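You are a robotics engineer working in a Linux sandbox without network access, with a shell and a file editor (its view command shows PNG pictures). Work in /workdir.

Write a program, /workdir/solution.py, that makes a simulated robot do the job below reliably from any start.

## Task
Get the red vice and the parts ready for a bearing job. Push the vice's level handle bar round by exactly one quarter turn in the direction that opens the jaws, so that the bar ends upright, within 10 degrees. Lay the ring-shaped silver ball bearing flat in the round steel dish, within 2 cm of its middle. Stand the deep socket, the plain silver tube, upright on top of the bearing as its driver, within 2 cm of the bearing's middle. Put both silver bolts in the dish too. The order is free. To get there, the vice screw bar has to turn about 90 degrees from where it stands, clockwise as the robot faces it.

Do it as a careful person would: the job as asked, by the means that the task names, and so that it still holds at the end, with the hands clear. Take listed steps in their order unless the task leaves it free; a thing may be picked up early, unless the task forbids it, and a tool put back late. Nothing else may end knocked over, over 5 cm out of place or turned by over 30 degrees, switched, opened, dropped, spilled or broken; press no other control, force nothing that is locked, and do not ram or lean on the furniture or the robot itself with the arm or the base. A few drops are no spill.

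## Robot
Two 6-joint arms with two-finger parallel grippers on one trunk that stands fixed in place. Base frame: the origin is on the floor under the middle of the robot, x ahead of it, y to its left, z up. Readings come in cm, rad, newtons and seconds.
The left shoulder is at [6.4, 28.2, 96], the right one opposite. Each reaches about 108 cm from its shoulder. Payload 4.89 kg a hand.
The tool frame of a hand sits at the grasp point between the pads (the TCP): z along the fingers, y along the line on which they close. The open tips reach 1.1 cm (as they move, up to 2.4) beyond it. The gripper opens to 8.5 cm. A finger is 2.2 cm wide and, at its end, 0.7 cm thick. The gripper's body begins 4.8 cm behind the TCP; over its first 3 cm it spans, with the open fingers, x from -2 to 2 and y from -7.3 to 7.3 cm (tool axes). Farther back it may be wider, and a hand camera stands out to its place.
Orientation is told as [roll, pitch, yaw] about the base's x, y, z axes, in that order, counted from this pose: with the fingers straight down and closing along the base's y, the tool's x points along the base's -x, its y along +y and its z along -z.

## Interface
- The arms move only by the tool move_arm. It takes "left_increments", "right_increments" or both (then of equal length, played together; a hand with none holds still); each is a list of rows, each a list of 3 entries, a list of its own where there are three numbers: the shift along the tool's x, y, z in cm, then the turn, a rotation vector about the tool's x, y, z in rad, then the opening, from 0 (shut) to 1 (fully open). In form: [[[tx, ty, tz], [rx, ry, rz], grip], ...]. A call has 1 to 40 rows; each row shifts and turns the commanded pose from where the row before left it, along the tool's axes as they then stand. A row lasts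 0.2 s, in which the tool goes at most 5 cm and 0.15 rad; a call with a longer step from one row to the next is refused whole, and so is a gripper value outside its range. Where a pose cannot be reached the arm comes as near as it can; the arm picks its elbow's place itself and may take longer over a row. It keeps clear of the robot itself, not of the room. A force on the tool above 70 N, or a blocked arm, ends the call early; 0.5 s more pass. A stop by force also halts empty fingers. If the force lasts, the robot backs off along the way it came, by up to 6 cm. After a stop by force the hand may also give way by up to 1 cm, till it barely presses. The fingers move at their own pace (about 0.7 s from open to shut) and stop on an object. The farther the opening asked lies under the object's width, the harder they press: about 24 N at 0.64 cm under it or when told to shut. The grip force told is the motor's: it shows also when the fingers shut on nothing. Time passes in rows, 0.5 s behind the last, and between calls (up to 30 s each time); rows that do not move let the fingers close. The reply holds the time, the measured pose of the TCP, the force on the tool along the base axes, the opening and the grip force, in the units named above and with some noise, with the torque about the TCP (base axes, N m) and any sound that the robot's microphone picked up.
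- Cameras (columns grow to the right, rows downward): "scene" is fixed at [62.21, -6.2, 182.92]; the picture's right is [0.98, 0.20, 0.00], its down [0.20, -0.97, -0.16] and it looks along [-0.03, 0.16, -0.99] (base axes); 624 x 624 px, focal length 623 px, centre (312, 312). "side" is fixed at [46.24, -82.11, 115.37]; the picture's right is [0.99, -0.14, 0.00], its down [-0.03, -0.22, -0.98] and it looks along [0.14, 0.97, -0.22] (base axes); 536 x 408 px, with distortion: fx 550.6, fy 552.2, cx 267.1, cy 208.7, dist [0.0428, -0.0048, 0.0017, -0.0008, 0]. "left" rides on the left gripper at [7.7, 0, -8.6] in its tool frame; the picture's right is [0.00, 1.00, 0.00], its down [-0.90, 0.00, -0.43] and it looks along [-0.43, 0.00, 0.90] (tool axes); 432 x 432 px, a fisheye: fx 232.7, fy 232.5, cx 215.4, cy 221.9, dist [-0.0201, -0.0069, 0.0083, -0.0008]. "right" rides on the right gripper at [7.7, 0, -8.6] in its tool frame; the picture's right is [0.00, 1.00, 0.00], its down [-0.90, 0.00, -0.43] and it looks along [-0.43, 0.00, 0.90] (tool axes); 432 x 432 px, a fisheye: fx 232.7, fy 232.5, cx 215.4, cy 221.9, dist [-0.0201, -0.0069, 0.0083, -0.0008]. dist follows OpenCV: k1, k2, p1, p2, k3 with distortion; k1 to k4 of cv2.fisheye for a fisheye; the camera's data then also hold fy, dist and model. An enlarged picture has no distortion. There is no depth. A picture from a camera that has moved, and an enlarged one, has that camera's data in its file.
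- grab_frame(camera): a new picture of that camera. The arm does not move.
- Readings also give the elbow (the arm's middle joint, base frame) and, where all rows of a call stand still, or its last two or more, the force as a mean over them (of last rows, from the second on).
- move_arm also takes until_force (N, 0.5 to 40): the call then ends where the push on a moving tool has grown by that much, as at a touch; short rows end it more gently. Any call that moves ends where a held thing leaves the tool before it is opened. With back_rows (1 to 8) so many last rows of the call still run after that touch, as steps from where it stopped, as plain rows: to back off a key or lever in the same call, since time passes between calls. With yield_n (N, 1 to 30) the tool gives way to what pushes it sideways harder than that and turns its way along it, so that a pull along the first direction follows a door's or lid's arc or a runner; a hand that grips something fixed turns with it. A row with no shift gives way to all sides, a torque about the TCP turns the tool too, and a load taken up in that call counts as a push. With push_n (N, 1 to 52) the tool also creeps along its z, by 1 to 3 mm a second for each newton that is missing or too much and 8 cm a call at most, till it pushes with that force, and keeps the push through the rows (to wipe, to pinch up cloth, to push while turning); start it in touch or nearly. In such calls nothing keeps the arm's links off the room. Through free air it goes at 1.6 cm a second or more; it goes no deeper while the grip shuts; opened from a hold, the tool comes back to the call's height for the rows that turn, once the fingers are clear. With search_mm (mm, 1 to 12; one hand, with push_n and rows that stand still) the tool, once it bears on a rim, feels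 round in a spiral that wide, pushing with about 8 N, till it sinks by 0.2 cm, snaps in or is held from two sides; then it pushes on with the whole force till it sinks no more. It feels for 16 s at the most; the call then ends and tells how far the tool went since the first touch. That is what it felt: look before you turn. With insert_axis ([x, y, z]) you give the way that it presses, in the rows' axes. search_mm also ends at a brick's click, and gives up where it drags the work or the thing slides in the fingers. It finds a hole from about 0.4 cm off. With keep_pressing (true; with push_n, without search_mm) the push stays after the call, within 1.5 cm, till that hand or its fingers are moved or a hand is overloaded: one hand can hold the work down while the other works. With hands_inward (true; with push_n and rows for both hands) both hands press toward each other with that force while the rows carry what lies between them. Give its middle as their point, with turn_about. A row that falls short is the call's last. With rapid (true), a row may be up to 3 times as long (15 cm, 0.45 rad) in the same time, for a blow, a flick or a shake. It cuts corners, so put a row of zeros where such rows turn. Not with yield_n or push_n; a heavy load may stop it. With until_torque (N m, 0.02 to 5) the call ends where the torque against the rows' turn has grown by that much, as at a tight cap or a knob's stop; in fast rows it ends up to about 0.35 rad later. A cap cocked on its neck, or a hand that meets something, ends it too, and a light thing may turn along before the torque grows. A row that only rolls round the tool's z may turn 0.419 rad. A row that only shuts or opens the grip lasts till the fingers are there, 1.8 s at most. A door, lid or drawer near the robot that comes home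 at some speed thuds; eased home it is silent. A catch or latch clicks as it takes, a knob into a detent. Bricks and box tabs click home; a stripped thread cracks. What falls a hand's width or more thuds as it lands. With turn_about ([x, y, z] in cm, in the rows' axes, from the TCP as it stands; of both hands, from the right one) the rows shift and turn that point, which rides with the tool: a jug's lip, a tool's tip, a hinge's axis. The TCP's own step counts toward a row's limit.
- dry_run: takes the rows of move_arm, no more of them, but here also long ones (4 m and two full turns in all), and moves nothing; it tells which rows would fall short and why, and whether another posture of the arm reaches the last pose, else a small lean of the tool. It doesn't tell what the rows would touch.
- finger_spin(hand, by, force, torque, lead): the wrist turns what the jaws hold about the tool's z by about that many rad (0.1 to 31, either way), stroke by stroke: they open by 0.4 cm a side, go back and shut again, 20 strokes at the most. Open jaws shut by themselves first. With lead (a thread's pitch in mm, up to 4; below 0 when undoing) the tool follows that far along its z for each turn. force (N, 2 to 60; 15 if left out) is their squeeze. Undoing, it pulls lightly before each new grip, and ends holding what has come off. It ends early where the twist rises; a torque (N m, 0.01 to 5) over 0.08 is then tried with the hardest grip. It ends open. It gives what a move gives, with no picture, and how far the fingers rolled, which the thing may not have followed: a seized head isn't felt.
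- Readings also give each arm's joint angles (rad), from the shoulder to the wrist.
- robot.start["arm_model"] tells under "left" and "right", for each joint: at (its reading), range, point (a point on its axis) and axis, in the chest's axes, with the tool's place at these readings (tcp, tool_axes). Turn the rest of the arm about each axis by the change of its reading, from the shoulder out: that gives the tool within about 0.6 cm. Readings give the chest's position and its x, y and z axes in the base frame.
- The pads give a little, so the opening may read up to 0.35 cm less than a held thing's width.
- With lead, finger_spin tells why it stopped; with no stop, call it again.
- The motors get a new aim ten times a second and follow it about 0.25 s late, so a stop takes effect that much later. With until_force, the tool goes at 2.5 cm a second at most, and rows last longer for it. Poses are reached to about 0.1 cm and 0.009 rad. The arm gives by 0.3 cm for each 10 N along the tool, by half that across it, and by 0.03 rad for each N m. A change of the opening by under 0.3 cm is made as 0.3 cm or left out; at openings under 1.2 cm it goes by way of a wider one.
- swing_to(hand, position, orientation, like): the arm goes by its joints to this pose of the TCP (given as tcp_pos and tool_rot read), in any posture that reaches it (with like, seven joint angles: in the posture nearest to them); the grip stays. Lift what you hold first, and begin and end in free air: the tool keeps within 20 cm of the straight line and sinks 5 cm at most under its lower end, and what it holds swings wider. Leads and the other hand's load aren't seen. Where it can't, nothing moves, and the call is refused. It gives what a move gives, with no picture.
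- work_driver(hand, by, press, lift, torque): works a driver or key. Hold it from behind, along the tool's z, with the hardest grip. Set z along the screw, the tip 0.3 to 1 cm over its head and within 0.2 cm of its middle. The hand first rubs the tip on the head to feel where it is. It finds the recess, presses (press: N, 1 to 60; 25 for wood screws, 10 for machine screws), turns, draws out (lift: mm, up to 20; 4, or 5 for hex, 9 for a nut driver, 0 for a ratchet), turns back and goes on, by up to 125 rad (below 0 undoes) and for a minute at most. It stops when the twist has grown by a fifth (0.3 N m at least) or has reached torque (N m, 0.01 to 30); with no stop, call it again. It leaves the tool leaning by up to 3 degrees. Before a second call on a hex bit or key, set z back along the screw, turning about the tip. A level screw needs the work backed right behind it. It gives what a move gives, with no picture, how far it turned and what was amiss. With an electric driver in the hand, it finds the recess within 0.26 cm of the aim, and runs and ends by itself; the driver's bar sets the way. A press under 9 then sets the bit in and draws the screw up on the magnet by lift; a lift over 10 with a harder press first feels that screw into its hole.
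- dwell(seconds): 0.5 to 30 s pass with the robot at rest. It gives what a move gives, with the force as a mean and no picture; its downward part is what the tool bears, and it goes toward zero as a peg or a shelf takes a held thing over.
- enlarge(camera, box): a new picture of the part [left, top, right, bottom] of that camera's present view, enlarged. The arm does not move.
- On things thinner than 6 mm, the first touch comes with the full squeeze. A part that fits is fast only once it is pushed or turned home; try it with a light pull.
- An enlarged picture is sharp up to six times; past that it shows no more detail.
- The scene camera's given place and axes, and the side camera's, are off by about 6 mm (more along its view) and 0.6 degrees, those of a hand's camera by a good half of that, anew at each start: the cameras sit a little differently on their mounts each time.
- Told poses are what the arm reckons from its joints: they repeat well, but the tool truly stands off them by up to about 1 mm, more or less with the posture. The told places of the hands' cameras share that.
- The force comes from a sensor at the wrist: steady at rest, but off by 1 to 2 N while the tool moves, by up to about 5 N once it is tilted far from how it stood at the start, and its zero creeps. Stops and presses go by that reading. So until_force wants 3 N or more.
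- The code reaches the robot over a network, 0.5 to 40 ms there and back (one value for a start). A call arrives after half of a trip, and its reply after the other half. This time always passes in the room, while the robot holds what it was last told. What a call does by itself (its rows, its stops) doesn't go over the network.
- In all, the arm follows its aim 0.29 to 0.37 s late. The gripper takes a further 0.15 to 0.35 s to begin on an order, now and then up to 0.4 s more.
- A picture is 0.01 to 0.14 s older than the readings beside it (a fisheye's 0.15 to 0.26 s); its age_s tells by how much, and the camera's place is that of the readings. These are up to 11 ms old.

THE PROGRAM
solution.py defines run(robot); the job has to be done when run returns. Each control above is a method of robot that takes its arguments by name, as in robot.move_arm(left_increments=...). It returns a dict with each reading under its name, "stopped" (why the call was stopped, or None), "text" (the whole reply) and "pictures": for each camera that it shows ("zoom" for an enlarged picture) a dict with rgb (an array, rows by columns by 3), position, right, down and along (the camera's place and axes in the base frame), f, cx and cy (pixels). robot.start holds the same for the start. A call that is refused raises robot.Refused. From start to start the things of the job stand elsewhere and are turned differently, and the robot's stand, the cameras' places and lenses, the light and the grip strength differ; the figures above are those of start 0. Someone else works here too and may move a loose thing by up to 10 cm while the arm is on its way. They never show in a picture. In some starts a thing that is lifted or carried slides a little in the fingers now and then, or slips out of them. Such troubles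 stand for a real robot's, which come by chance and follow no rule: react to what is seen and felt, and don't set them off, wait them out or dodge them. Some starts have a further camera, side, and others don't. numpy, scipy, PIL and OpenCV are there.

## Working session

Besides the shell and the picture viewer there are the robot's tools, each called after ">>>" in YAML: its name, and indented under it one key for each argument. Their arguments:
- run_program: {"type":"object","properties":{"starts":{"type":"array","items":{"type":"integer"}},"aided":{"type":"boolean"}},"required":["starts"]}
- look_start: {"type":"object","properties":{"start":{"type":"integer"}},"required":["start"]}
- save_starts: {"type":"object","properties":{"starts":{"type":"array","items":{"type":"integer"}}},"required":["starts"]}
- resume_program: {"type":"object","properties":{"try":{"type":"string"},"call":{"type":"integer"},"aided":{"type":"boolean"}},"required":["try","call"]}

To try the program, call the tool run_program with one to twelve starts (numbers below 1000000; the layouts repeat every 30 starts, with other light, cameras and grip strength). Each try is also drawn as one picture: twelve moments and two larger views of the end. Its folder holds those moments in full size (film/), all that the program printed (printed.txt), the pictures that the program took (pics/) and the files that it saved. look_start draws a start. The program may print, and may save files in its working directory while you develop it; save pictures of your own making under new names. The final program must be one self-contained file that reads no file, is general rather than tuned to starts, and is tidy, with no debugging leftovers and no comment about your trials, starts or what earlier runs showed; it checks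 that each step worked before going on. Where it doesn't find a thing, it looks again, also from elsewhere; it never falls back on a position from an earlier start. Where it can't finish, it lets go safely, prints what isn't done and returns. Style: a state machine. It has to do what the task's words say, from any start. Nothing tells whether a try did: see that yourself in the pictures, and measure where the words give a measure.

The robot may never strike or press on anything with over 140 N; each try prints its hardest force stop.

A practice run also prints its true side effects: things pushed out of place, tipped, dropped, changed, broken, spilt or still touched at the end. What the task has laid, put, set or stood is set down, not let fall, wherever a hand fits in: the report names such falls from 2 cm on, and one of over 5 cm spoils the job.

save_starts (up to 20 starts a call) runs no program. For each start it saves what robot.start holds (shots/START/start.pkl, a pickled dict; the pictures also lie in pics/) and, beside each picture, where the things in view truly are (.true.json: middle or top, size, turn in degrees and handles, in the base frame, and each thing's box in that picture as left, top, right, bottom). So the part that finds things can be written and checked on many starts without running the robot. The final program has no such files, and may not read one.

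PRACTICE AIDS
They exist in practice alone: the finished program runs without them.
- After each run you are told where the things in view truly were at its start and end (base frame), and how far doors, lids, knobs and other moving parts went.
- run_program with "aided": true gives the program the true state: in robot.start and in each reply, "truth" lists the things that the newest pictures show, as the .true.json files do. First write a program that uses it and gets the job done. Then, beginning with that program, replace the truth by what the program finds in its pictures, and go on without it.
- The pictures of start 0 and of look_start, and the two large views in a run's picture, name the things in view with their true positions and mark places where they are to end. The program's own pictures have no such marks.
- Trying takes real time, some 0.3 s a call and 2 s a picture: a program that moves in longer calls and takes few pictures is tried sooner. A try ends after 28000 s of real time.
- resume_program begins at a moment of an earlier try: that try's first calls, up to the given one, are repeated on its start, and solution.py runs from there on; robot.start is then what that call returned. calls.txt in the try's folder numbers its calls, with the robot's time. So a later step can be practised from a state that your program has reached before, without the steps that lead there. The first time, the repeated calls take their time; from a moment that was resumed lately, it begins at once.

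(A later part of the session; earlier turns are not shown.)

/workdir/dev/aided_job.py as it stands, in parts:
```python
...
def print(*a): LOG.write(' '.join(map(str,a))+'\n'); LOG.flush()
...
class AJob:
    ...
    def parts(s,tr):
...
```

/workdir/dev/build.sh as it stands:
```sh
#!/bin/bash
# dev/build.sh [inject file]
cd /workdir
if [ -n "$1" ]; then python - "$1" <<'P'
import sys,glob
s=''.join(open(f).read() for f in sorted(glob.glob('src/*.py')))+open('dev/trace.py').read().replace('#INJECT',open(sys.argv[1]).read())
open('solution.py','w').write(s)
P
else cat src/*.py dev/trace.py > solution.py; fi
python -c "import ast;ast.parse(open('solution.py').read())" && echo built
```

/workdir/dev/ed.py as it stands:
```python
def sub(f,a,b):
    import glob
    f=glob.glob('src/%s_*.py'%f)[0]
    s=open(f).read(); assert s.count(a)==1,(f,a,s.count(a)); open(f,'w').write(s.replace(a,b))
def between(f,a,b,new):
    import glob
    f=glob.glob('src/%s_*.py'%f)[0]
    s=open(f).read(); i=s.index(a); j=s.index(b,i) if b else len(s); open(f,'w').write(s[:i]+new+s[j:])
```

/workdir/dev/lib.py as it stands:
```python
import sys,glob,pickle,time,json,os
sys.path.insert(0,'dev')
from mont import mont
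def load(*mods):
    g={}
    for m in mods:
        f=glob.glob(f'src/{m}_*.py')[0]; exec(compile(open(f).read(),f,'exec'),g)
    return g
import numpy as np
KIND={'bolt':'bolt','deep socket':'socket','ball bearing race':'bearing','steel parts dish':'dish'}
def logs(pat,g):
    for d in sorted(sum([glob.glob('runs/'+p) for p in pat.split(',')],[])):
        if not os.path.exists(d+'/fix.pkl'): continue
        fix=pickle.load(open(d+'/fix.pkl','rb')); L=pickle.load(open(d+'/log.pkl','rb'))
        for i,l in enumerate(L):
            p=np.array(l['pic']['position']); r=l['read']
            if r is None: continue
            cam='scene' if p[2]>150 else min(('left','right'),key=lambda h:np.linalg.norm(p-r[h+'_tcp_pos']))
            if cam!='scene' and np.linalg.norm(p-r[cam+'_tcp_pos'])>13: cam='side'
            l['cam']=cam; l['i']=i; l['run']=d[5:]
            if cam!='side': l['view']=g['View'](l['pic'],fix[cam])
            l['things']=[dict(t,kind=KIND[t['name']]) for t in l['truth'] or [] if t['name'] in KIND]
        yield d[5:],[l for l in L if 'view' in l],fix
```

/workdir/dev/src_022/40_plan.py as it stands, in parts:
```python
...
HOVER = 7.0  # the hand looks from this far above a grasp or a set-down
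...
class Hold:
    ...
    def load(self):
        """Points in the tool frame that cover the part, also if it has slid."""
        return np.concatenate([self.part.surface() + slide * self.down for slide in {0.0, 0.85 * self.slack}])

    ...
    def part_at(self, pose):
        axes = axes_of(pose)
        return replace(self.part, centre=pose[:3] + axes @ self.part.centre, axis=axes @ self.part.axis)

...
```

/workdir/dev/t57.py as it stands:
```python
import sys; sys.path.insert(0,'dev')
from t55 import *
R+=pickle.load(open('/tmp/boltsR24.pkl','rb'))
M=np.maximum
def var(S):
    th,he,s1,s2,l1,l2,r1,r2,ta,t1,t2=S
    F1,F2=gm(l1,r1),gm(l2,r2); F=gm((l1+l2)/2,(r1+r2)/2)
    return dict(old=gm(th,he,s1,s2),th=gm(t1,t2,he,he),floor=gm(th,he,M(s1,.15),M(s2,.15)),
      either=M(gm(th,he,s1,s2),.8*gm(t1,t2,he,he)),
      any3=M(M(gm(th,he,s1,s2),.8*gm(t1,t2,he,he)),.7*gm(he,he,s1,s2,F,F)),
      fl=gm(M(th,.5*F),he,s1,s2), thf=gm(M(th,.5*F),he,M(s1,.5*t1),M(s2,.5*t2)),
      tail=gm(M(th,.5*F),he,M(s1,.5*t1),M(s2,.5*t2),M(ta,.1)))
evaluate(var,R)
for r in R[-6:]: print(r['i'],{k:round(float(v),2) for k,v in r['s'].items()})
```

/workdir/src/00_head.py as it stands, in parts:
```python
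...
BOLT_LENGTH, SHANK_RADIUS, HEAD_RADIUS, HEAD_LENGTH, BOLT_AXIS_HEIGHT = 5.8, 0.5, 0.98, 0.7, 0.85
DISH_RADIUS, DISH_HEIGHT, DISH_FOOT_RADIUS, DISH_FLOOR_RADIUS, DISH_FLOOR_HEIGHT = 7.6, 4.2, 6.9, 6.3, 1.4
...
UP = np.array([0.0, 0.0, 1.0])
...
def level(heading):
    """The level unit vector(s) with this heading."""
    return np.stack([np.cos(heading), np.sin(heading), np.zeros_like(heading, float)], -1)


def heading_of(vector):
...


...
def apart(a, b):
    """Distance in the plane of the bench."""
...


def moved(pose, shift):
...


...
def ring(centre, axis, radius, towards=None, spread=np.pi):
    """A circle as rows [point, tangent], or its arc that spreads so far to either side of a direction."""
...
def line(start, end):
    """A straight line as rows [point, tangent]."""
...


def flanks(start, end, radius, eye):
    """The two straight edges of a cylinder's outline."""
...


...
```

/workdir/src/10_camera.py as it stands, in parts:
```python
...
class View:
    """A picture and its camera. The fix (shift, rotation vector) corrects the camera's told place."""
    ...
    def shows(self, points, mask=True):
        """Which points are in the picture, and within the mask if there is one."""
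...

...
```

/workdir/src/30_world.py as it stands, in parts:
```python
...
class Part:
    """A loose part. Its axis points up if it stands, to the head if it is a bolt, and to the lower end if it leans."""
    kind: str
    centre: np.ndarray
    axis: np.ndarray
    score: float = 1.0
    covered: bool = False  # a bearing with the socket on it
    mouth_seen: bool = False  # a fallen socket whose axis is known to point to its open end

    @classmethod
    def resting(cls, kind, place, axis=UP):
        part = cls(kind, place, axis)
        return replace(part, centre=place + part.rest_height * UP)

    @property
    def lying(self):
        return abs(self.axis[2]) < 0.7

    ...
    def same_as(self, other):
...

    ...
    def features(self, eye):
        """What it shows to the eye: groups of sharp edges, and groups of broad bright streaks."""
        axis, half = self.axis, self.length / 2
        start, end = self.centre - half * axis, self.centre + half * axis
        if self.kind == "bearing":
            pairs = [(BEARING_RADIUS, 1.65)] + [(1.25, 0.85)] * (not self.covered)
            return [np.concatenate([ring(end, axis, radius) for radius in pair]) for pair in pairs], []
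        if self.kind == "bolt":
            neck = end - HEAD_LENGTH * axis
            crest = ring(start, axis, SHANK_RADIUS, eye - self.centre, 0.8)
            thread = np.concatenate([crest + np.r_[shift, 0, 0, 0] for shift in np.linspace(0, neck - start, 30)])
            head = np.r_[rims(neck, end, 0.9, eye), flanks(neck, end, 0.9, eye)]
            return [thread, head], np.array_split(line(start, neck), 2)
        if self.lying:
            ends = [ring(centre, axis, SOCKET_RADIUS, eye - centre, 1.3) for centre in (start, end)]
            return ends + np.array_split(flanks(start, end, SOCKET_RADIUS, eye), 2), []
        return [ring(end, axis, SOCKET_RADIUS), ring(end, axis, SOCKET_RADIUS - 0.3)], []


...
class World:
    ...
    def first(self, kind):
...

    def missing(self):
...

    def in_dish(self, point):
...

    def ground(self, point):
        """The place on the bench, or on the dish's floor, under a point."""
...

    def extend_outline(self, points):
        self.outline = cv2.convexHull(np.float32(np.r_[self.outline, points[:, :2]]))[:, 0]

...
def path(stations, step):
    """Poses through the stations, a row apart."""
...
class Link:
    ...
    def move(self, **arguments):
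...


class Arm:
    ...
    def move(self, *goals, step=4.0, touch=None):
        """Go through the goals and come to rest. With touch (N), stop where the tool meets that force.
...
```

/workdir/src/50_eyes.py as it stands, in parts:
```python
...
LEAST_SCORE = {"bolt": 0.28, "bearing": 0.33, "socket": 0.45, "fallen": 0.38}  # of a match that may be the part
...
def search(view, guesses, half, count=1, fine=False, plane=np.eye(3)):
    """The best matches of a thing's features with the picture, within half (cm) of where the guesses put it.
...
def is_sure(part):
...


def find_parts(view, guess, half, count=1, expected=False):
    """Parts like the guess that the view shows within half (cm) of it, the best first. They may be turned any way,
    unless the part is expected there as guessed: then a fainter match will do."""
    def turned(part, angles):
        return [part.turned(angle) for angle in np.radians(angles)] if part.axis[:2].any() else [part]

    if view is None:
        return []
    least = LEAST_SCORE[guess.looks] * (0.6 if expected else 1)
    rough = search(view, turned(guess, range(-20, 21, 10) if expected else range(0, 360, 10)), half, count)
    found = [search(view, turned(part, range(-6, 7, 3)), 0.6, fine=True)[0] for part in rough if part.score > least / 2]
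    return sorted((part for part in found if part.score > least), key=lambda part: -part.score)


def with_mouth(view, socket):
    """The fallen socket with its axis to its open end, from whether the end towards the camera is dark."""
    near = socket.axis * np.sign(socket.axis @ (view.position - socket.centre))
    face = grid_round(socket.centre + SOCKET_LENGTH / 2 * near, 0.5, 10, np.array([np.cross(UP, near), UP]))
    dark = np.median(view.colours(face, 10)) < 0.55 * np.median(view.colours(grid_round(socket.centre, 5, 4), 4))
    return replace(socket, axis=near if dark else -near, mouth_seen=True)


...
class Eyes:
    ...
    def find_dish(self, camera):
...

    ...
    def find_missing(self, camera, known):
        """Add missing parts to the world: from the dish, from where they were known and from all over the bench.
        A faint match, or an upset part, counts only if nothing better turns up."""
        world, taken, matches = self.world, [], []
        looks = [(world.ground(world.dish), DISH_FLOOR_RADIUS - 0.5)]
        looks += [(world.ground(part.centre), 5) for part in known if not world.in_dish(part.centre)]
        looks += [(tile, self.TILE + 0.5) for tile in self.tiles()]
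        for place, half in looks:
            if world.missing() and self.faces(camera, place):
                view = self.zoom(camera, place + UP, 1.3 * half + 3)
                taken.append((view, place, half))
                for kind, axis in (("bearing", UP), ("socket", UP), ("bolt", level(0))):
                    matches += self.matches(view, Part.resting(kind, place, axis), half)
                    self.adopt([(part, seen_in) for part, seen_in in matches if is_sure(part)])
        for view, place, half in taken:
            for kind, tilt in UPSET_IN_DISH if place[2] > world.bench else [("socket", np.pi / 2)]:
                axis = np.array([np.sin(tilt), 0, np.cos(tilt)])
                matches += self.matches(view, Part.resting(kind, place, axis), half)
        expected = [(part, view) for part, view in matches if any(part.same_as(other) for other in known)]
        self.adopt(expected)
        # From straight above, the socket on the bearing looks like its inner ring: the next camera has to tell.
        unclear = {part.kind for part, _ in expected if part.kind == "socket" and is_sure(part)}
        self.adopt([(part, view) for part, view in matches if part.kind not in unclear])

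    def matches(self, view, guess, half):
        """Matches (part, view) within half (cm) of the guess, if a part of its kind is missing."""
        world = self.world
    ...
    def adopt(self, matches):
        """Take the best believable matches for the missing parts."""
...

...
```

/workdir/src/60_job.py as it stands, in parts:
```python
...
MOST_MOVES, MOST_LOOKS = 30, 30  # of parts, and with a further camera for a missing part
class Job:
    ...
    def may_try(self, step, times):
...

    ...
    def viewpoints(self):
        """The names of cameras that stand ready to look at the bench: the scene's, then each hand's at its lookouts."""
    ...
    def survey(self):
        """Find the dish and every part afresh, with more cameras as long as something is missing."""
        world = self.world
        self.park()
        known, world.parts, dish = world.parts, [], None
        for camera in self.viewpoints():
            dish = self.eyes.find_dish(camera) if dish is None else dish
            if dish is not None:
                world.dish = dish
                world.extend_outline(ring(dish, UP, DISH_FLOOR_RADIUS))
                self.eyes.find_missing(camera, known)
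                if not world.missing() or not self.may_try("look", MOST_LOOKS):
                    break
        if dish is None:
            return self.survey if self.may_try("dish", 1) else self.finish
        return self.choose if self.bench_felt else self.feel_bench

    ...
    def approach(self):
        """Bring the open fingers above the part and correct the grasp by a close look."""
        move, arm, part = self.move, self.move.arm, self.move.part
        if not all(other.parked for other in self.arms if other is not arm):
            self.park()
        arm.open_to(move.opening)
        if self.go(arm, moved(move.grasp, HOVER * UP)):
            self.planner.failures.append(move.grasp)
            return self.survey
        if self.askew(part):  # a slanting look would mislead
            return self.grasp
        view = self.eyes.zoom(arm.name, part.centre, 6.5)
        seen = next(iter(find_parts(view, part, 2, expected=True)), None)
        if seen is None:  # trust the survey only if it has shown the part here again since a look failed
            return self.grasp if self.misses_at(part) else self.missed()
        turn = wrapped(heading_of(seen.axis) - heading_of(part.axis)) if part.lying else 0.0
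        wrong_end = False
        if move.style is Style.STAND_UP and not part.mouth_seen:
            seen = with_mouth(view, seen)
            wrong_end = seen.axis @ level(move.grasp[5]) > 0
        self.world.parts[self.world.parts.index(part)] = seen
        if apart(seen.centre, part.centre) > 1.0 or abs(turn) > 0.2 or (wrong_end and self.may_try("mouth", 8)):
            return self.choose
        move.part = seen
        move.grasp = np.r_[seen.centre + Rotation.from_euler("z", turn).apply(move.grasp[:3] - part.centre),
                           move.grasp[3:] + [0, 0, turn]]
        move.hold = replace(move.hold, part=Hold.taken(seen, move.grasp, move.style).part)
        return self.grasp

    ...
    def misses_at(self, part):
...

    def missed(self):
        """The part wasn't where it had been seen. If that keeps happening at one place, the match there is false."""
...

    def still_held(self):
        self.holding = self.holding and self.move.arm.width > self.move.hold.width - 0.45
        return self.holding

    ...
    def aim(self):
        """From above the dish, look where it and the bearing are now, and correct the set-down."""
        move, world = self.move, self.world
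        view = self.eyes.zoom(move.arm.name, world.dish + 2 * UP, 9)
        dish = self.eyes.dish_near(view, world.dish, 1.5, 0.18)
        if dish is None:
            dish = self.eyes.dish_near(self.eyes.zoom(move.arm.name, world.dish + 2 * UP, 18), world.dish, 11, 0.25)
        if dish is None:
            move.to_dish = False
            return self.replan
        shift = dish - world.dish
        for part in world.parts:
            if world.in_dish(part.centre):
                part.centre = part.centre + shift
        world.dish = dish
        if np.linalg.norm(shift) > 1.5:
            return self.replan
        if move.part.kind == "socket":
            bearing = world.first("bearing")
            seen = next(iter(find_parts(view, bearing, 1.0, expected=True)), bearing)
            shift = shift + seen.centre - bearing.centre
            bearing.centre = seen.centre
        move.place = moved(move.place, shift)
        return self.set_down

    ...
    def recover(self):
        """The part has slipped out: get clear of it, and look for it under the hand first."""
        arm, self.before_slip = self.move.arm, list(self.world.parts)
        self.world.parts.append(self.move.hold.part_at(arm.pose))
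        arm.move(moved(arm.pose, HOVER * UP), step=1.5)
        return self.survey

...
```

```bash
cd /workdir; cat dev/t55.py; echo; echo -----; cat dev/t54.py; ls -la /tmp/bolts*; python dev/t57.py
```

```text
import sys; sys.path.insert(0,'dev')
from t54 import *
R=pickle.load(open('/tmp/boltsR.pkl','rb'))
def evaluate(variants,R=R):
    for r in R: r['s']={k:v.max() for k,v in variants(r['F'].astype(np.float32)).items()}
    def cls(r): return ('scene' if r['name'].endswith('scene') else 'close' if r['name'].startswith(('appr','aim','lying','stand')) else 'hand')+('_dish' if r['dish'] else '')
    for c in sorted(set(map(cls,R))):
        print(c)
        for k in R[0]['s']:
            P={};N={}
            for r in R:
                if cls(r)!=c: continue
                if r['lab']>=0: key=(r['run'],r['i'],r['lab']); P[key]=max(P.get(key,0),r['s'][k])
                if r['lab']==-1: key=(r['run'],r['i']); N[key]=max(N.get(key,0),r['s'][k])
            p,n=np.array(list(P.values()) or [0]),np.array(list(N.values()) or [0])
            print('   %-9s pos n=%d %s  neg n=%d %s'%(k,len(p),np.round(np.percentile(p,[0,2,10,50]),2),len(n),np.round(np.percentile(n,[50,90,98,100]),2)))
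if __name__=='__main__': evaluate(variants)

-----
import sys; sys.path.insert(0,'dev')
from env import *
from PIL import Image
cv2.setNumThreads(1)
NAMES='thread head streak1 streak2 fl1 fl2 fr1 fr2 tail thread1 thread2'.split()
def groups(b,eye):
    axis=b.axis; start,end=b.centre-2.9*axis,b.centre+2.9*axis; neck=end-.7*axis
    (thread,head),streaks=G['Part'].features(b,eye)
    return [(0,thread),(0,head),(1,streaks[0]),(1,streaks[1])]+[(0,g) for g in np.array_split(flanks(start,neck,.48,eye),4)]+[(0,ring(start,axis,.48,eye-b.centre,1.5))]+[(0,g) for g in np.array_split(thread,2)]
def allscores(view,guesses,half,fine):
    features=[groups(g,view.position) for g in guesses]; centre=guesses[0].centre; normal=UP
    origin=centre+normal*np.median((features[0][0][1][:,:3]-centre)@normal)
    scale=2*int(np.clip(.6*view.sharpness(origin),3,10)); cells=scale if fine else scale//2
    thrown=lambda p:(view.on_plane(p,origin,normal)-origin)[:,:2]
    reach=max(abs(thrown(g[:,:3])).max() for f in features for _,g in f)
    size,half=int(min(reach,15)*cells)+1,int(np.ceil(half*cells))
    def kernel(group):
        places=thrown(group[:,:3]); x,y=(thrown(group[:,:3]+.01*group[:,3:])-places).T; lengths=np.hypot(x,y)+1e-9
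        w=np.zeros((2*size+1,2*size+1,2),np.float32); index=np.clip(np.round(places[:,::-1]*cells).astype(int)+size,0,2*size)
        np.add.at(w,tuple(index.T),(np.array([x*x-y*y,2*x*y])/lengths/lengths.sum()).T); return w
    grid=grid_round(origin,(size+half)/cells,scale); image=np.log(view.colours(grid,scale)+15)
    sheen=10*cv2.GaussianBlur(image[...,2],(0,0),scale/4)
    maps=[m*view.shows(grid)[...,None] for m in (direction_field(image,False),direction_field(sheen,True))]
    if not fine: maps=[cv2.pyrDown(m) for m in maps]
    return np.array([[cv2.matchTemplate(maps[k],kernel(g),cv2.TM_CCORR) for k,g in f] for f in features]),half,cells
def gm(*x): return np.maximum(x,0).prod(0)**(1/len(x))
def variants(S):
    th,he,s1,s2,l1,l2,r1,r2,ta,t1,t2=S
    L,R=(l1+l2)/2,(r1+r2)/2; F=gm(L,R)
    return dict(old=gm(th,he,s1,s2),noStreak=gm(th,he,L,R),noThread=gm(he,s1,s2,L,R),
      sum3=gm(he,(np.maximum(t1,0)+np.maximum(s1,0)+gm(l1,r1))/3,(np.maximum(t2,0)+np.maximum(s2,0)+gm(l2,r2))/3),
      two=gm(he,(th+F)/2,(s1+th+F)/3,(s2+th+F)/3), plus=gm(th+.15,he,s1+.15,s2+.15,L+.15,R+.15)-.1)
def job(d):
    view=View(d['pic'],d['fix']); out=[]
    h,w=view.rgb.shape[:2]; p=d['pic']
    ray=view.axes[2]+view.axes[0]*(w/2-p['cx'])/p['f']+view.axes[1]*(h/2-p['cy'])/p['f']
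    if ray[2]>-.3: return out
    mid=view.on_plane(view.position+ray,81*UP)
    dish=[np.array(t['centre']) for t in d['things'] if t['name']=='steel parts dish']
    regions=[(np.r_[mid[:2],80.85],9 if 'survey' in d['name'] or 'tiles' in d['name'] else 3,False)]
    if dish and apart(dish[0],mid)<4: regions=[(np.r_[dish[0][:2],82.25],5.8,True)]
    for c,half,ind in regions:
        hs=np.radians(np.arange(0,360,10)); S,hh,cells=allscores(view,[Part('bolt',c,level(a)) for a in hs],half,False)
        V=variants(np.moveaxis(S,1,0)); cand=set()
        for name,sc in V.items():
            best,turn=sc.max(0),sc.argmax(0); peaks=np.argwhere(best==ndimage.maximum_filter(best,2*cells+1)); peaks=peaks[np.argsort(-best[tuple(peaks.T)])[:3]]
            for r,cc in peaks:
                pos=c+np.array([cc-hh,r-hh,0])/cells
                if dish and (apart(pos,dish[0])<7.1)!=ind: continue
                if not any(t==turn[r,cc] and abs(r-r2)+abs(cc-c2)<.5*cells for t,r2,c2 in cand): cand.add((turn[r,cc],r,cc))
        for t,r,cc in cand:
            pos=c+np.array([cc-hh,r-hh,0])/cells
            F,_,_=allscores(view,[Part('bolt',pos,level(hs[t]+a)) for a in np.radians([-6,-3,0,3,6])],.6,True)
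            allb=[(k,b) for k,b in enumerate(d['things']) if b['name']=='bolt']; lab=-1
            for k,b in allb:
                q=view.on_plane(np.array(b['centre'],float),pos)
                if apart(q,pos)<3.5 and lab<0: lab=-2
                if b in d['bolts'] and apart(b['centre'],pos)<.9 and abs(b['centre'][2]-pos[2])<.5 and abs(np.sin(np.radians(b['yaw'])-hs[t]))<.25: lab=k
            out.append(dict(run=d['run'],i=d['i'],name=d['name'],dish=ind,lab=lab,pos=pos,h=hs[t],F=np.moveaxis(F,1,0).reshape(11,-1).astype(np.float16)))
    return out
if __name__=='__main__':
    D=pickle.load(open('/tmp/bolts.pkl','rb'))
    from multiprocessing import Pool
    t0=time.time()
    with Pool(2) as P: R=sum(P.map(job,D,8),[])
    pickle.dump(R,open('/tmp/boltsR.pkl','wb')); print(len(D),len(R),time.time()-t0)
-rw-r--r-- 1 agent agent 1031098285 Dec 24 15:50 /tmp/bolts.pkl
-rw-r--r-- 1 agent agent  836400400 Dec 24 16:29 /tmp/boltsR.pkl
-rw-r--r-- 1 agent agent     826107 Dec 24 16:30 /tmp/boltsR24.pkl
close
   old       pos n=141 [0.   0.   0.2  0.42]  neg n=162 [0.03 0.11 0.23 0.3 ]
   th        pos n=141 [0.   0.   0.04 0.35]  neg n=162 [0.1  0.24 0.34 0.51]
   floor     pos n=141 [0.   0.   0.2  0.42]  neg n=162 [0.15 0.23 0.27 0.3 ]
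   either    pos n=141 [0.   0.   0.2  0.42]  neg n=162 [0.09 0.21 0.29 0.41]
   any3      pos n=141 [0.21 0.25 0.29 0.42]  neg n=162 [0.1  0.21 0.29 0.41]
   fl        pos n=141 [0.23 0.27 0.33 0.42]  neg n=162 [0.06 0.18 0.26 0.42]
   thf       pos n=141 [0.23 0.27 0.33 0.42]  neg n=162 [0.1  0.18 0.33 0.42]
   tail      pos n=141 [0.19 0.22 0.28 0.37]  neg n=162 [0.1  0.2  0.26 0.45]
close_dish
   old       pos n=197 [0.   0.   0.11 0.4 ]  neg n=144 [0.1  0.23 0.29 0.3 ]
   th        pos n=197 [0.   0.   0.15 0.42]  neg n=144 [0.19 0.33 0.39 0.46]
   floor     pos n=197 [0.   0.   0.19 0.4 ]  neg n=144 [0.18 0.26 0.3  0.3 ]
   either    pos n=197 [0.   0.   0.18 0.42]  neg n=144 [0.15 0.28 0.31 0.37]
   any3      pos n=197 [0.14 0.17 0.26 0.42]  neg n=144 [0.25 0.34 0.38 0.41]
   fl        pos n=197 [0.   0.   0.18 0.41]  neg n=144 [0.28 0.41 0.49 0.52]
   thf       pos n=197 [0.14 0.17 0.28 0.41]  neg n=144 [0.28 0.41 0.49 0.52]
   tail      pos n=197 [0.13 0.15 0.25 0.4 ]  neg n=144 [0.25 0.36 0.41 0.42]
hand
   old       pos n=1 [0. 0. 0. 0.]  neg n=307 [0.18 0.29 0.35 0.41]
   th        pos n=1 [0. 0. 0. 0.]  neg n=307 [0.31 0.56 0.66 0.72]
   floor     pos n=1 [0. 0. 0. 0.]  neg n=307 [0.24 0.31 0.36 0.41]
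   either    pos n=1 [0. 0. 0. 0.]  neg n=307 [0.27 0.45 0.53 0.58]
   any3      pos n=1 [0. 0. 0. 0.]  neg n=307 [0.29 0.45 0.53 0.58]
   fl        pos n=1 [0. 0. 0. 0.]  neg n=307 [0.33 0.51 0.55 0.6 ]
   thf       pos n=1 [0. 0. 0. 0.]  neg n=307 [0.35 0.51 0.56 0.6 ]
   tail      pos n=1 [0. 0. 0. 0.]  neg n=307 [0.29 0.48 0.56 0.62]
hand_dish
   old       pos n=58 [0.   0.   0.   0.24]  neg n=19 [0.11 0.18 0.21 0.22]
   th        pos n=58 [0.  0.  0.  0.3]  neg n=19 [0.16 0.27 0.3  0.32]
   floor     pos n=58 [0.  0.  0.  0.3]  neg n=19 [0.19 0.22 0.23 0.23]
   either    pos n=58 [0.   0.   0.   0.29]  neg n=19 [0.13 0.22 0.24 0.26]
   any3      pos n=58 [0.16 0.16 0.22 0.32]  neg n=19 [0.16 0.22 0.24 0.26]
   fl        pos n=58 [0.15 0.17 0.21 0.34]  neg n=19 [0.13 0.24 0.27 0.29]
   thf       pos n=58 [0.15 0.19 0.22 0.34]  neg n=19 [0.18 0.24 0.27 0.29]
   tail      pos n=58 [0.14 0.17 0.19 0.34]  neg n=19 [0.16 0.23 0.24 0.24]
scene
   old       pos n=166 [0.3  0.38 0.45 0.53]  neg n=456 [0.08 0.14 0.18 0.25]
   th        pos n=166 [0.2  0.27 0.35 0.48]  neg n=456 [0.25 0.42 0.49 0.59]
   floor     pos n=166 [0.3  0.38 0.45 0.53]  neg n=456 [0.2  0.26 0.28 0.3 ]
   either    pos n=166 [0.3  0.38 0.45 0.53]  neg n=456 [0.2  0.34 0.39 0.47]
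   any3      pos n=166 [0.3  0.38 0.45 0.53]  neg n=456 [0.22 0.34 0.42 0.47]
   fl        pos n=166 [0.3  0.38 0.45 0.53]  neg n=456 [0.17 0.33 0.49 0.53]
   thf       pos n=166 [0.3  0.38 0.45 0.53]  neg n=456 [0.22 0.35 0.49 0.53]
   tail      pos n=166 [0.33 0.37 0.43 0.53]  neg n=456 [0.21 0.32 0.37 0.44]
scene_dish
   old       pos n=114 [0.   0.24 0.38 0.49]  neg n=100 [0.04 0.08 0.15 0.16]
   th        pos n=114 [0.3  0.31 0.36 0.51]  neg n=100 [0.15 0.3  0.4  0.43]
   floor     pos n=114 [0.23 0.32 0.38 0.49]  neg n=100 [0.2  0.24 0.29 0.31]
   either    pos n=114 [0.24 0.36 0.39 0.49]  neg n=100 [0.12 0.24 0.32 0.34]
   any3      pos n=114 [0.24 0.36 0.39 0.49]  neg n=100 [0.16 0.24 0.32 0.34]
   fl        pos n=114 [0.   0.25 0.38 0.49]  neg n=100 [0.15 0.23 0.25 0.41]
   thf       pos n=114 [0.24 0.35 0.38 0.49]  neg n=100 [0.19 0.25 0.3  0.41]
   tail      pos n=114 [0.2  0.31 0.37 0.48]  neg n=100 [0.17 0.26 0.33 0.35]
113 {'old': 0.23, 'th': 0.3, 'floor': 0.23, 'either': 0.24, 'any3': 0.24, 'fl': 0.24, 'thf': 0.24, 'tail': 0.2}
267 {'old': 0.23, 'th': 0.3, 'floor': 0.23, 'either': 0.24, 'any3': 0.24, 'fl': 0.24, 'thf': 0.24, 'tail': 0.2}
267 {'old': 0.51, 'th': 0.51, 'floor': 0.51, 'either': 0.51, 'any3': 0.51, 'fl': 0.51, 'thf': 0.51, 'tail': 0.53}
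96 {'old': 0.31, 'th': 0.35, 'floor': 0.31, 'either': 0.31, 'any3': 0.31, 'fl': 0.31, 'thf': 0.31, 'tail': 0.28}
152 {'old': 0.0, 'th': 0.0, 'floor': 0.0, 'either': 0.0, 'any3': 0.32, 'fl': 0.36, 'thf': 0.36, 'tail': 0.28}
197 {'old': 0.0, 'th': 0.0, 'floor': 0.0, 'either': 0.0, 'any3': 0.24, 'fl': 0.31, 'thf': 0.31, 'tail': 0.31}
```

```bash
cd /workdir; cat > /tmp/e.py <<'E'
import sys; sys.path.insert(0,'dev')
from ed import *
sub('30','''    mouth_seen: bool = False  # a fallen socket whose axis is known to point to its open end
''','''    mouth_seen: bool = False  # a fallen socket whose axis is known to point to its open end
    lacks: str = ""  # what the light doesn't bring out on a bolt: its "thread" or its "sheen"
''')
sub('30','''            return [thread, head], np.array_split(line(start, neck), 2)
''','''            if self.lacks == "sheen":
                return [*np.array_split(thread, 2), head, head], []
            shank = flanks(start, neck, SHANK_RADIUS, eye) if self.lacks == "thread" else thread
            return [shank, head], np.array_split(line(start, neck), 2)
''')
sub('30','''    def extend_outline(self, points):
''','''    def move_dish(self, dish):
        """Put the dish at a new place, with what is in it. Returns the shift."""
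        shift = dish - self.dish
        for part in self.parts:
            part.centre = part.centre + shift * self.in_dish(part.centre)
        self.dish = dish
        return shift

    def extend_outline(self, points):
''')
between('50','def find_parts(','def with_mouth','''def best_matches(view, guess, angles, half, count, least):
    """Matches within half (cm) of the guess, turned by these angles (degrees), that score more than the least."""
    def turned(part, turns):
        return [part.turned(turn) for turn in np.radians(turns)] if part.axis[:2].any() else [part]

    rough = [] if view is None else search(view, turned(guess, angles), half, count)
    found = [search(view, turned(part, range(-6, 7, 3)), 0.6, fine=True)[0] for part in rough if part.score > least / 2]
    return sorted((part for part in found if part.score > least), key=lambda part: -part.score)


def find_parts(view, guess, half, count=1):
    """Parts like the guess, turned any way, that the view shows within half (cm) of it; the best first."""
    return best_matches(view, guess, range(0, 360, 10), half, count, LEAST_SCORE[guess.looks])


def find_again(view, part, half):
    """A part that is expected to lie within half (cm) much as it did, or None. For that a faint match will do."""
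    found = []
    for lacks, trust in [("", 1.0)] + [("thread", 0.75), ("sheen", 0.75)] * (part.kind == "bolt"):
        least = 0.6 * LEAST_SCORE[part.looks] / trust ** 1.5
        found += [replace(match, score=trust * match.score, lacks="")
                  for match in best_matches(view, replace(part, lacks=lacks), range(-20, 21, 10), half, 1, least)]
    return max(found, key=lambda match: match.score, default=None)


''')
sub('50','''        expected = [(part, view) for part, view in matches if any(part.same_as(other) for other in known)]
        self.adopt(expected)
''','''        expected = [(part, view) for part, view in matches if any(part.same_as(other) for other in known)]
        self.adopt(expected)
        for bolt in known:
            if bolt.kind == "bolt" and bolt.score and "bolt" in world.missing():
                view = next((view for view, place, half in taken if apart(place, bolt.centre) < 1.1 * half), None)
                seen = find_again(view, Part.resting("bolt", world.ground(bolt.centre), bolt.axis), 1.0)
                self.adopt([(seen, view)] if seen else [])
''')
sub('60','''        known, world.parts, dish = world.parts, [], None
        for camera in self.viewpoints():
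            dish = self.eyes.find_dish(camera) if dish is None else dish
            if dish is not None:
                world.dish = dish
                world.extend_outline(ring(dish, UP, DISH_FLOOR_RADIUS))
                self.eyes.find_missing(camera, known)
                if not world.missing() or not self.may_try("look", MOST_LOOKS):
                    break
        if dish is None:
            return self.survey if self.may_try("dish", 1) else self.finish
''','''        known = None
        for camera in self.viewpoints():
            if known is None:
                dish = self.eyes.find_dish(camera)
                if dish is None:
                    continue
                world.move_dish(dish)
                world.extend_outline(ring(dish, UP, DISH_FLOOR_RADIUS))
                known, world.parts = world.parts, []
            self.eyes.find_missing(camera, known)
            if not world.missing() or not self.may_try("look", MOST_LOOKS):
                break
        if known is None:
            world.parts = []
            return self.survey if self.may_try("dish", 1) else self.finish
''')
sub('60','''        seen = next(iter(find_parts(view, part, 2, expected=True)), None)
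        if seen is None:  # trust the survey only if it has shown the part here again since a look failed
            return self.grasp if self.misses_at(part) else self.missed()
''','''        seen = find_again(view, part, 2)
        if seen is None:
            return self.unseen()
''')
sub('60','''    def still_held(self):
''','''    def unseen(self):
        """The close look didn't show the part. The second time the survey is trusted, unless it saw a faint bolt."""
        part = self.move.part
        if self.misses_at(part):
            if is_sure(part) or part.kind != "bolt":
                return self.grasp
            self.eyes.mistakes.append(part)
        return self.missed()

    def still_held(self):
''')
sub('60','''        shift = dish - world.dish
        for part in world.parts:
            if world.in_dish(part.centre):
                part.centre = part.centre + shift
        world.dish = dish
''','''        shift = world.move_dish(dish)
''')
sub('60','''            seen = next(iter(find_parts(view, bearing, 1.0, expected=True)), bearing)
''','''            seen = find_again(view, bearing, 1.0) or bearing
''')
sub('60','''        self.world.parts.append(self.move.hold.part_at(arm.pose))
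        arm.move(moved(arm.pose, HOVER * UP), step=1.5)
''','''        self.world.parts.append(replace(self.move.hold.part_at(arm.pose), score=0.0))
        arm.move(moved(arm.pose, HOVER * UP), step=1.5)
''')
E
python /tmp/e.py; grep -n "expected" src/*.py; cat dev/env.py; cat dev/mkbolts.py; cat dev/seq.py
```

```text
src/50_eyes.py:84:    """A part that is expected to lie within half (cm) much as it did, or None. For that a faint match will do."""
src/50_eyes.py:300:        expected = [(part, view) for part, view in matches if any(part.same_as(other) for other in known)]
src/50_eyes.py:301:        self.adopt(expected)
src/50_eyes.py:308:        unclear = {part.kind for part, _ in expected if part.kind == "socket" and is_sure(part)}
import sys; sys.path.insert(0,'dev')
from lib import *
import cv2
G=load('00','10','30','40','50','60'); globals().update(G)
class FakeArm(Arm):
    pose=None
def env(run,vy,dish,parts):
    W=pickle.load(open(f'runs/{run}/world.pkl','rb'))
    class R: start=pickle.load(open('shots/%d/start.pkl'%(int(run.split('start')[1])%30%20),'rb'))
    link=Link(R); arms=[FakeArm(link,'left'),FakeArm(link,'right')]
    w=World(W['bench'],cv2.convexHull(W['marks'][:,:2].astype(np.float32))[:,0],Vice(np.array([54.8,vy,84.6]),0.),None,np.r_[dish,W['bench']])
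    import t53; w.clutter=t53.rebuild('runs/'+run)[0].clutter
    for k,x,y,*h in parts: w.parts.append(Part.resting(k,w.ground(np.array([x,y,0.])),level(np.radians(h[0])) if h else UP))
    return w,arms,Planner(w,arms)
def why(arm,w,pose,opening,load=None,ignore=()):
    ok,links=arm.posture(pose[None]); shape=gripper_shape(opening)
    pts=np.r_[pose[:3]+shape[:,:3]@axes_of(pose).T,links[0]]; rad=np.r_[shape[:,3],np.full(links.shape[1],5.)]
    out=[]
    for name,f in [('vice',w.vice.distance),('clutter',w.clutter.distance),('dish',w.dish_distance)]+[(p.kind,p.distance) for p in w.parts if p not in ignore]:
        g=f(pts)-rad; i=g.argmin()
        if g[i]<1.5: out.append('%s %.2f@%s'%(name,g[i],np.round(shape[i,:3],1).tolist() if i<len(shape) else 'link%d'%(i-len(shape))))
    return ('' if ok[0] else 'UNREACH ')+'; '.join(out)
def show(m): return None if m is None else '%s %s %s -> %s cost %.1f'%(m.arm.name,'DISH' if m.to_dish else 'bench',np.round(m.grasp,2).tolist(),np.round(m.place,2).tolist(),m.cost)
import sys; sys.path.insert(0,'dev')
from env import *
rng=np.random.default_rng(0); D=[]
for f in sorted(glob.glob('runs/*/pics.pkl')):
    P=pickle.load(open(f,'rb')); seen=set()
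    for i,p in enumerate(P):
        if not p.get('truth') or p['name'].startswith(('calib','locate','find_vice','map_b','turn_bar')) or max(p['pic']['rgb'].shape[:2])==0: continue
        if p['pic'].get('model')=='fisheye' or (p['cam']=='scene' and p['pic']['f']<900): continue
        v=View(p['pic'],p['fix']); things=[t for t in p['truth'] if t['name'] in KIND]
        bolts=[t for t in things if t['name']=='bolt' and t['centre'][2]<82.6 and t['tilt']<5 and v.shows(np.array(t['centre'])+np.array([[3,3,0],[-3,-3,0],[3,-3,0],[-3,3,0]])).all()]
        key=(p['name'],tuple(np.round(p['pic']['position'])),tuple(tuple(np.round(t['centre'])) for t in bolts),tuple(np.round(v.on_plane(v.position+v.axes[2],80*UP)/3)),round(p['pic']['cx']/40),round(p['pic']['cy']/40))
        if key in seen: continue
        seen.add(key)
        D.append(dict(run=f.split('/')[1],i=i,name=p['name'],pic=p['pic'],fix=p['fix'],bolts=bolts,things=things))
    print(f,len(D),flush=True)
pos=[d for d in D if d['bolts']]; neg=[d for d in D if not d['bolts']]
print(Counter(d['name'] for d in pos),Counter(d['name'] for d in neg))
def pick(L,n):
    out=[]
    for name in set(d['name'] for d in L):
        M=[d for d in L if d['name']==name]; out+=[M[i] for i in rng.permutation(len(M))[:n*(2 if name=='survey_scene' else 1)]]
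    return out
pickle.dump(pick(pos,130)+pick([d for d in neg if d['name'].startswith('survey')],130),open('/tmp/bolts.pkl','wb'))
import sys; sys.path.insert(0,'dev')
from env import *
RUN={7:'013_start45',12:'013_start17',17:'012_start12'}
def sim(vy,dish,parts=None,seed=0,verbose=False,run=None,placed=()):
    rng=np.random.default_rng(seed)
    parts=parts or [('bolt',84,vy-24,rng.uniform(0,360)),('bolt',70,vy-30,rng.uniform(0,360)),('socket',92,vy-32),('bearing',79,vy-33)]
    w,arms,pl=env(run or RUN[vy],vy,dish,parts)
    j=Job.__new__(Job); j.world,j.planner,j.arms,j.tries,j.placed=w,pl,arms,Counter(),set(placed); j.bar_upright=True; j.misses=[]; j.before_slip=None; j.eyes=type("E",(),dict(mistakes=[]))(); out=[]; t0=time.time()
    while j.choose()==j.approach and len(out)<14:
        m=j.move; out.append('%s%s%s%.0f'%(m.arm.name[0],m.part.kind[:2]+{'ACROSS':'','STAND_UP':'^','ENDWISE':'='}[m.style.name],'>' if m.to_dish else '_',m.cost))
        if verbose: print(m.part.kind,show(m),'|',why(m.arm,w,m.place,m.part.width+.8,ignore=[m.part]))
        p=m.hold.part_at(m.place); g=w.ground(p.centre)+np.r_[rng.normal(0,.15,2),0]
        j.placed.discard(p.kind)
        if m.to_dish: j.placed.add(p.kind)
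        if p.kind=='socket' and m.to_dish: g[2]+=1.2
        w.parts[w.parts.index(m.part)]=Part.resting(p.kind,g,level(heading_of(p.axis)+rng.normal(0,.04)) if p.lying else UP)
    ok=j.socket_stood() and not j.waiting()
    return ('ok  ' if ok else 'FAIL')+' '+' '.join(out)+' %.0fs'%(time.time()-t0)
if __name__=='__main__':
    for vy,x,dy in eval(sys.argv[1]): print(vy,x,dy,sim(vy,[x,vy+dy],seed=x+int(dy),verbose=len(sys.argv)>2),flush=True)
```

```bash
cd /workdir; cat > /tmp/e.py <<'E'
import sys; sys.path.insert(0,'dev')
from ed import *
between('50','def find_again(','def with_mouth','''def find_again(view, part, half):
    """A part that is expected to lie within half (cm) much as it did, or None. For that a faint match will do,
    or a bolt that matches well but for its thread or its sheen."""
    angles, least = range(-20, 21, 10), LEAST_SCORE[part.looks]
    found = best_matches(view, part, angles, half, 1, 0.6 * least)
    for lacks in ("thread", "sheen") * (part.kind == "bolt"):
        found += [replace(match, score=0.75 * match.score, lacks="")
                  for match in best_matches(view, replace(part, lacks=lacks), angles, half, 1, least)]
    return max(found, key=lambda match: match.score, default=None)


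''')
E
python /tmp/e.py; cat > dev/t58.py <<'E'
import sys; sys.path.insert(0,'dev')
from env import *
cv2.setNumThreads(1)
D=pickle.load(open('/tmp/bolts.pkl','rb')); rng=np.random.default_rng(0); O={}
for d in D:
    v=View(d['pic'],d['fix']); cls='scene' if d['name'].endswith('scene') else 'close' if d['name'].startswith(('appr','aim','lying','stand')) else 'hand'
    half=2 if cls=='close' else 1
    for b in d['bolts']:
        c=np.array(b['centre'],float); ind=c[2]>81.6; r=[]
        for flip in (0,np.pi):
            g=Part('bolt',np.r_[c[:2]+rng.normal(0,.2,2),82.25 if ind else 80.85],level(np.radians(b['yaw']+rng.normal(0,3))+flip))
            o=best_matches(v,g,range(-20,21,10),half,1,.168); n=find_again(v,g,half); r.append((o[0] if o else None,n))
        o,n=max(r,key=lambda x:x[1].score if x[1] else 0)
        e=lambda p:(np.nan,np.nan) if p is None else (apart(p.centre,c),abs(np.degrees(np.arcsin(np.sin(heading_of(p.axis)-np.radians(b['yaw']))))))
        O.setdefault((cls,ind,'pos'),[]).append(e(o)+e(n))
        allb=[t['centre'] for t in d['things'] if t['name']=='bolt']
        q=c+rng.uniform(4,6)*level(rng.uniform(0,7))
        dish=[t['centre'] for t in d['things'] if t['name']=='steel parts dish']
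        if min(apart(q,t) for t in allb)>3.5 and v.shows(q) and (not ind or dish and apart(q,dish[0])<5):
            g=Part('bolt',q,level(rng.uniform(0,7))); O.setdefault((cls,ind,'neg'),[]).append((bool(best_matches(v,g,range(-20,21,10),half,1,.168)),bool(find_again(v,g,half))))
for k in sorted(O):
    a=np.array(O[k],float)
    if k[2]=='neg': print(k,len(a),a.mean(0).round(2))
    else: print(k,len(a),'miss',np.isnan(a[:,[0,2]]).mean(0).round(2),'err50/95/100',[np.nanpercentile(a[:,i],[50,95,100]).round(2).tolist() for i in range(4)])
E
time python dev/t58.py
```

```text
Still running in the background as job /tmp/bash_jobs.1000/a752d89ff4a4 (pid 9427).
```

```bash
cat /tmp/bash_jobs.1000/a752d89ff4a4/stdout /tmp/bash_jobs.1000/a752d89ff4a4/stderr | tail -30
```

```text
('close', np.False_, 'neg') 148 [0.05 0.16]
('close', np.False_, 'pos') 149 miss [0.09 0.01] err50/95/100 [[0.19, 0.44, 1.36], [1.41, 4.86, 15.55], [0.18, 0.41, 2.67], [1.44, 5.86, 18.5]]
('close', np.True_, 'neg') 72 [0.07 0.32]
('close', np.True_, 'pos') 275 miss [0.25 0.03] err50/95/100 [[0.25, 1.97, 3.54], [2.26, 11.31, 29.12], [0.26, 2.48, 3.54], [2.53, 20.75, 29.12]]
('hand', np.True_, 'neg') 54 [0.04 0.22]
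('hand', np.True_, 'pos') 234 miss [0.47 0.07] err50/95/100 [[0.44, 1.32, 1.72], [5.2, 22.33, 26.6], [0.24, 1.35, 2.2], [3.19, 16.03, 27.54]]
('scene', np.False_, 'neg') 192 [0.   0.01]
('scene', np.False_, 'pos') 199 miss [0. 0.] err50/95/100 [[0.18, 0.37, 0.41], [1.36, 3.01, 4.08], [0.18, 0.37, 0.41], [1.36, 3.01, 4.08]]
('scene', np.True_, 'neg') 58 [0.   0.05]
('scene', np.True_, 'pos') 165 miss [0.02 0.  ] err50/95/100 [[0.21, 0.4, 0.44], [1.56, 3.97, 4.86], [0.21, 0.39, 0.44], [1.56, 3.93, 4.86]]

real	19m25.744s
user	17m1.608s
sys	0m17.823s
```

```bash
cd /workdir; rm -f /tmp/boltsR.pkl; dev/build.sh; df -h /workdir /tmp | cat
```

```text
built
Filesystem      Size  Used Avail Use% Mounted on
/dev/vda        252G   21G   61G  26% /
/dev/vda        252G   21G   61G  26% /
```

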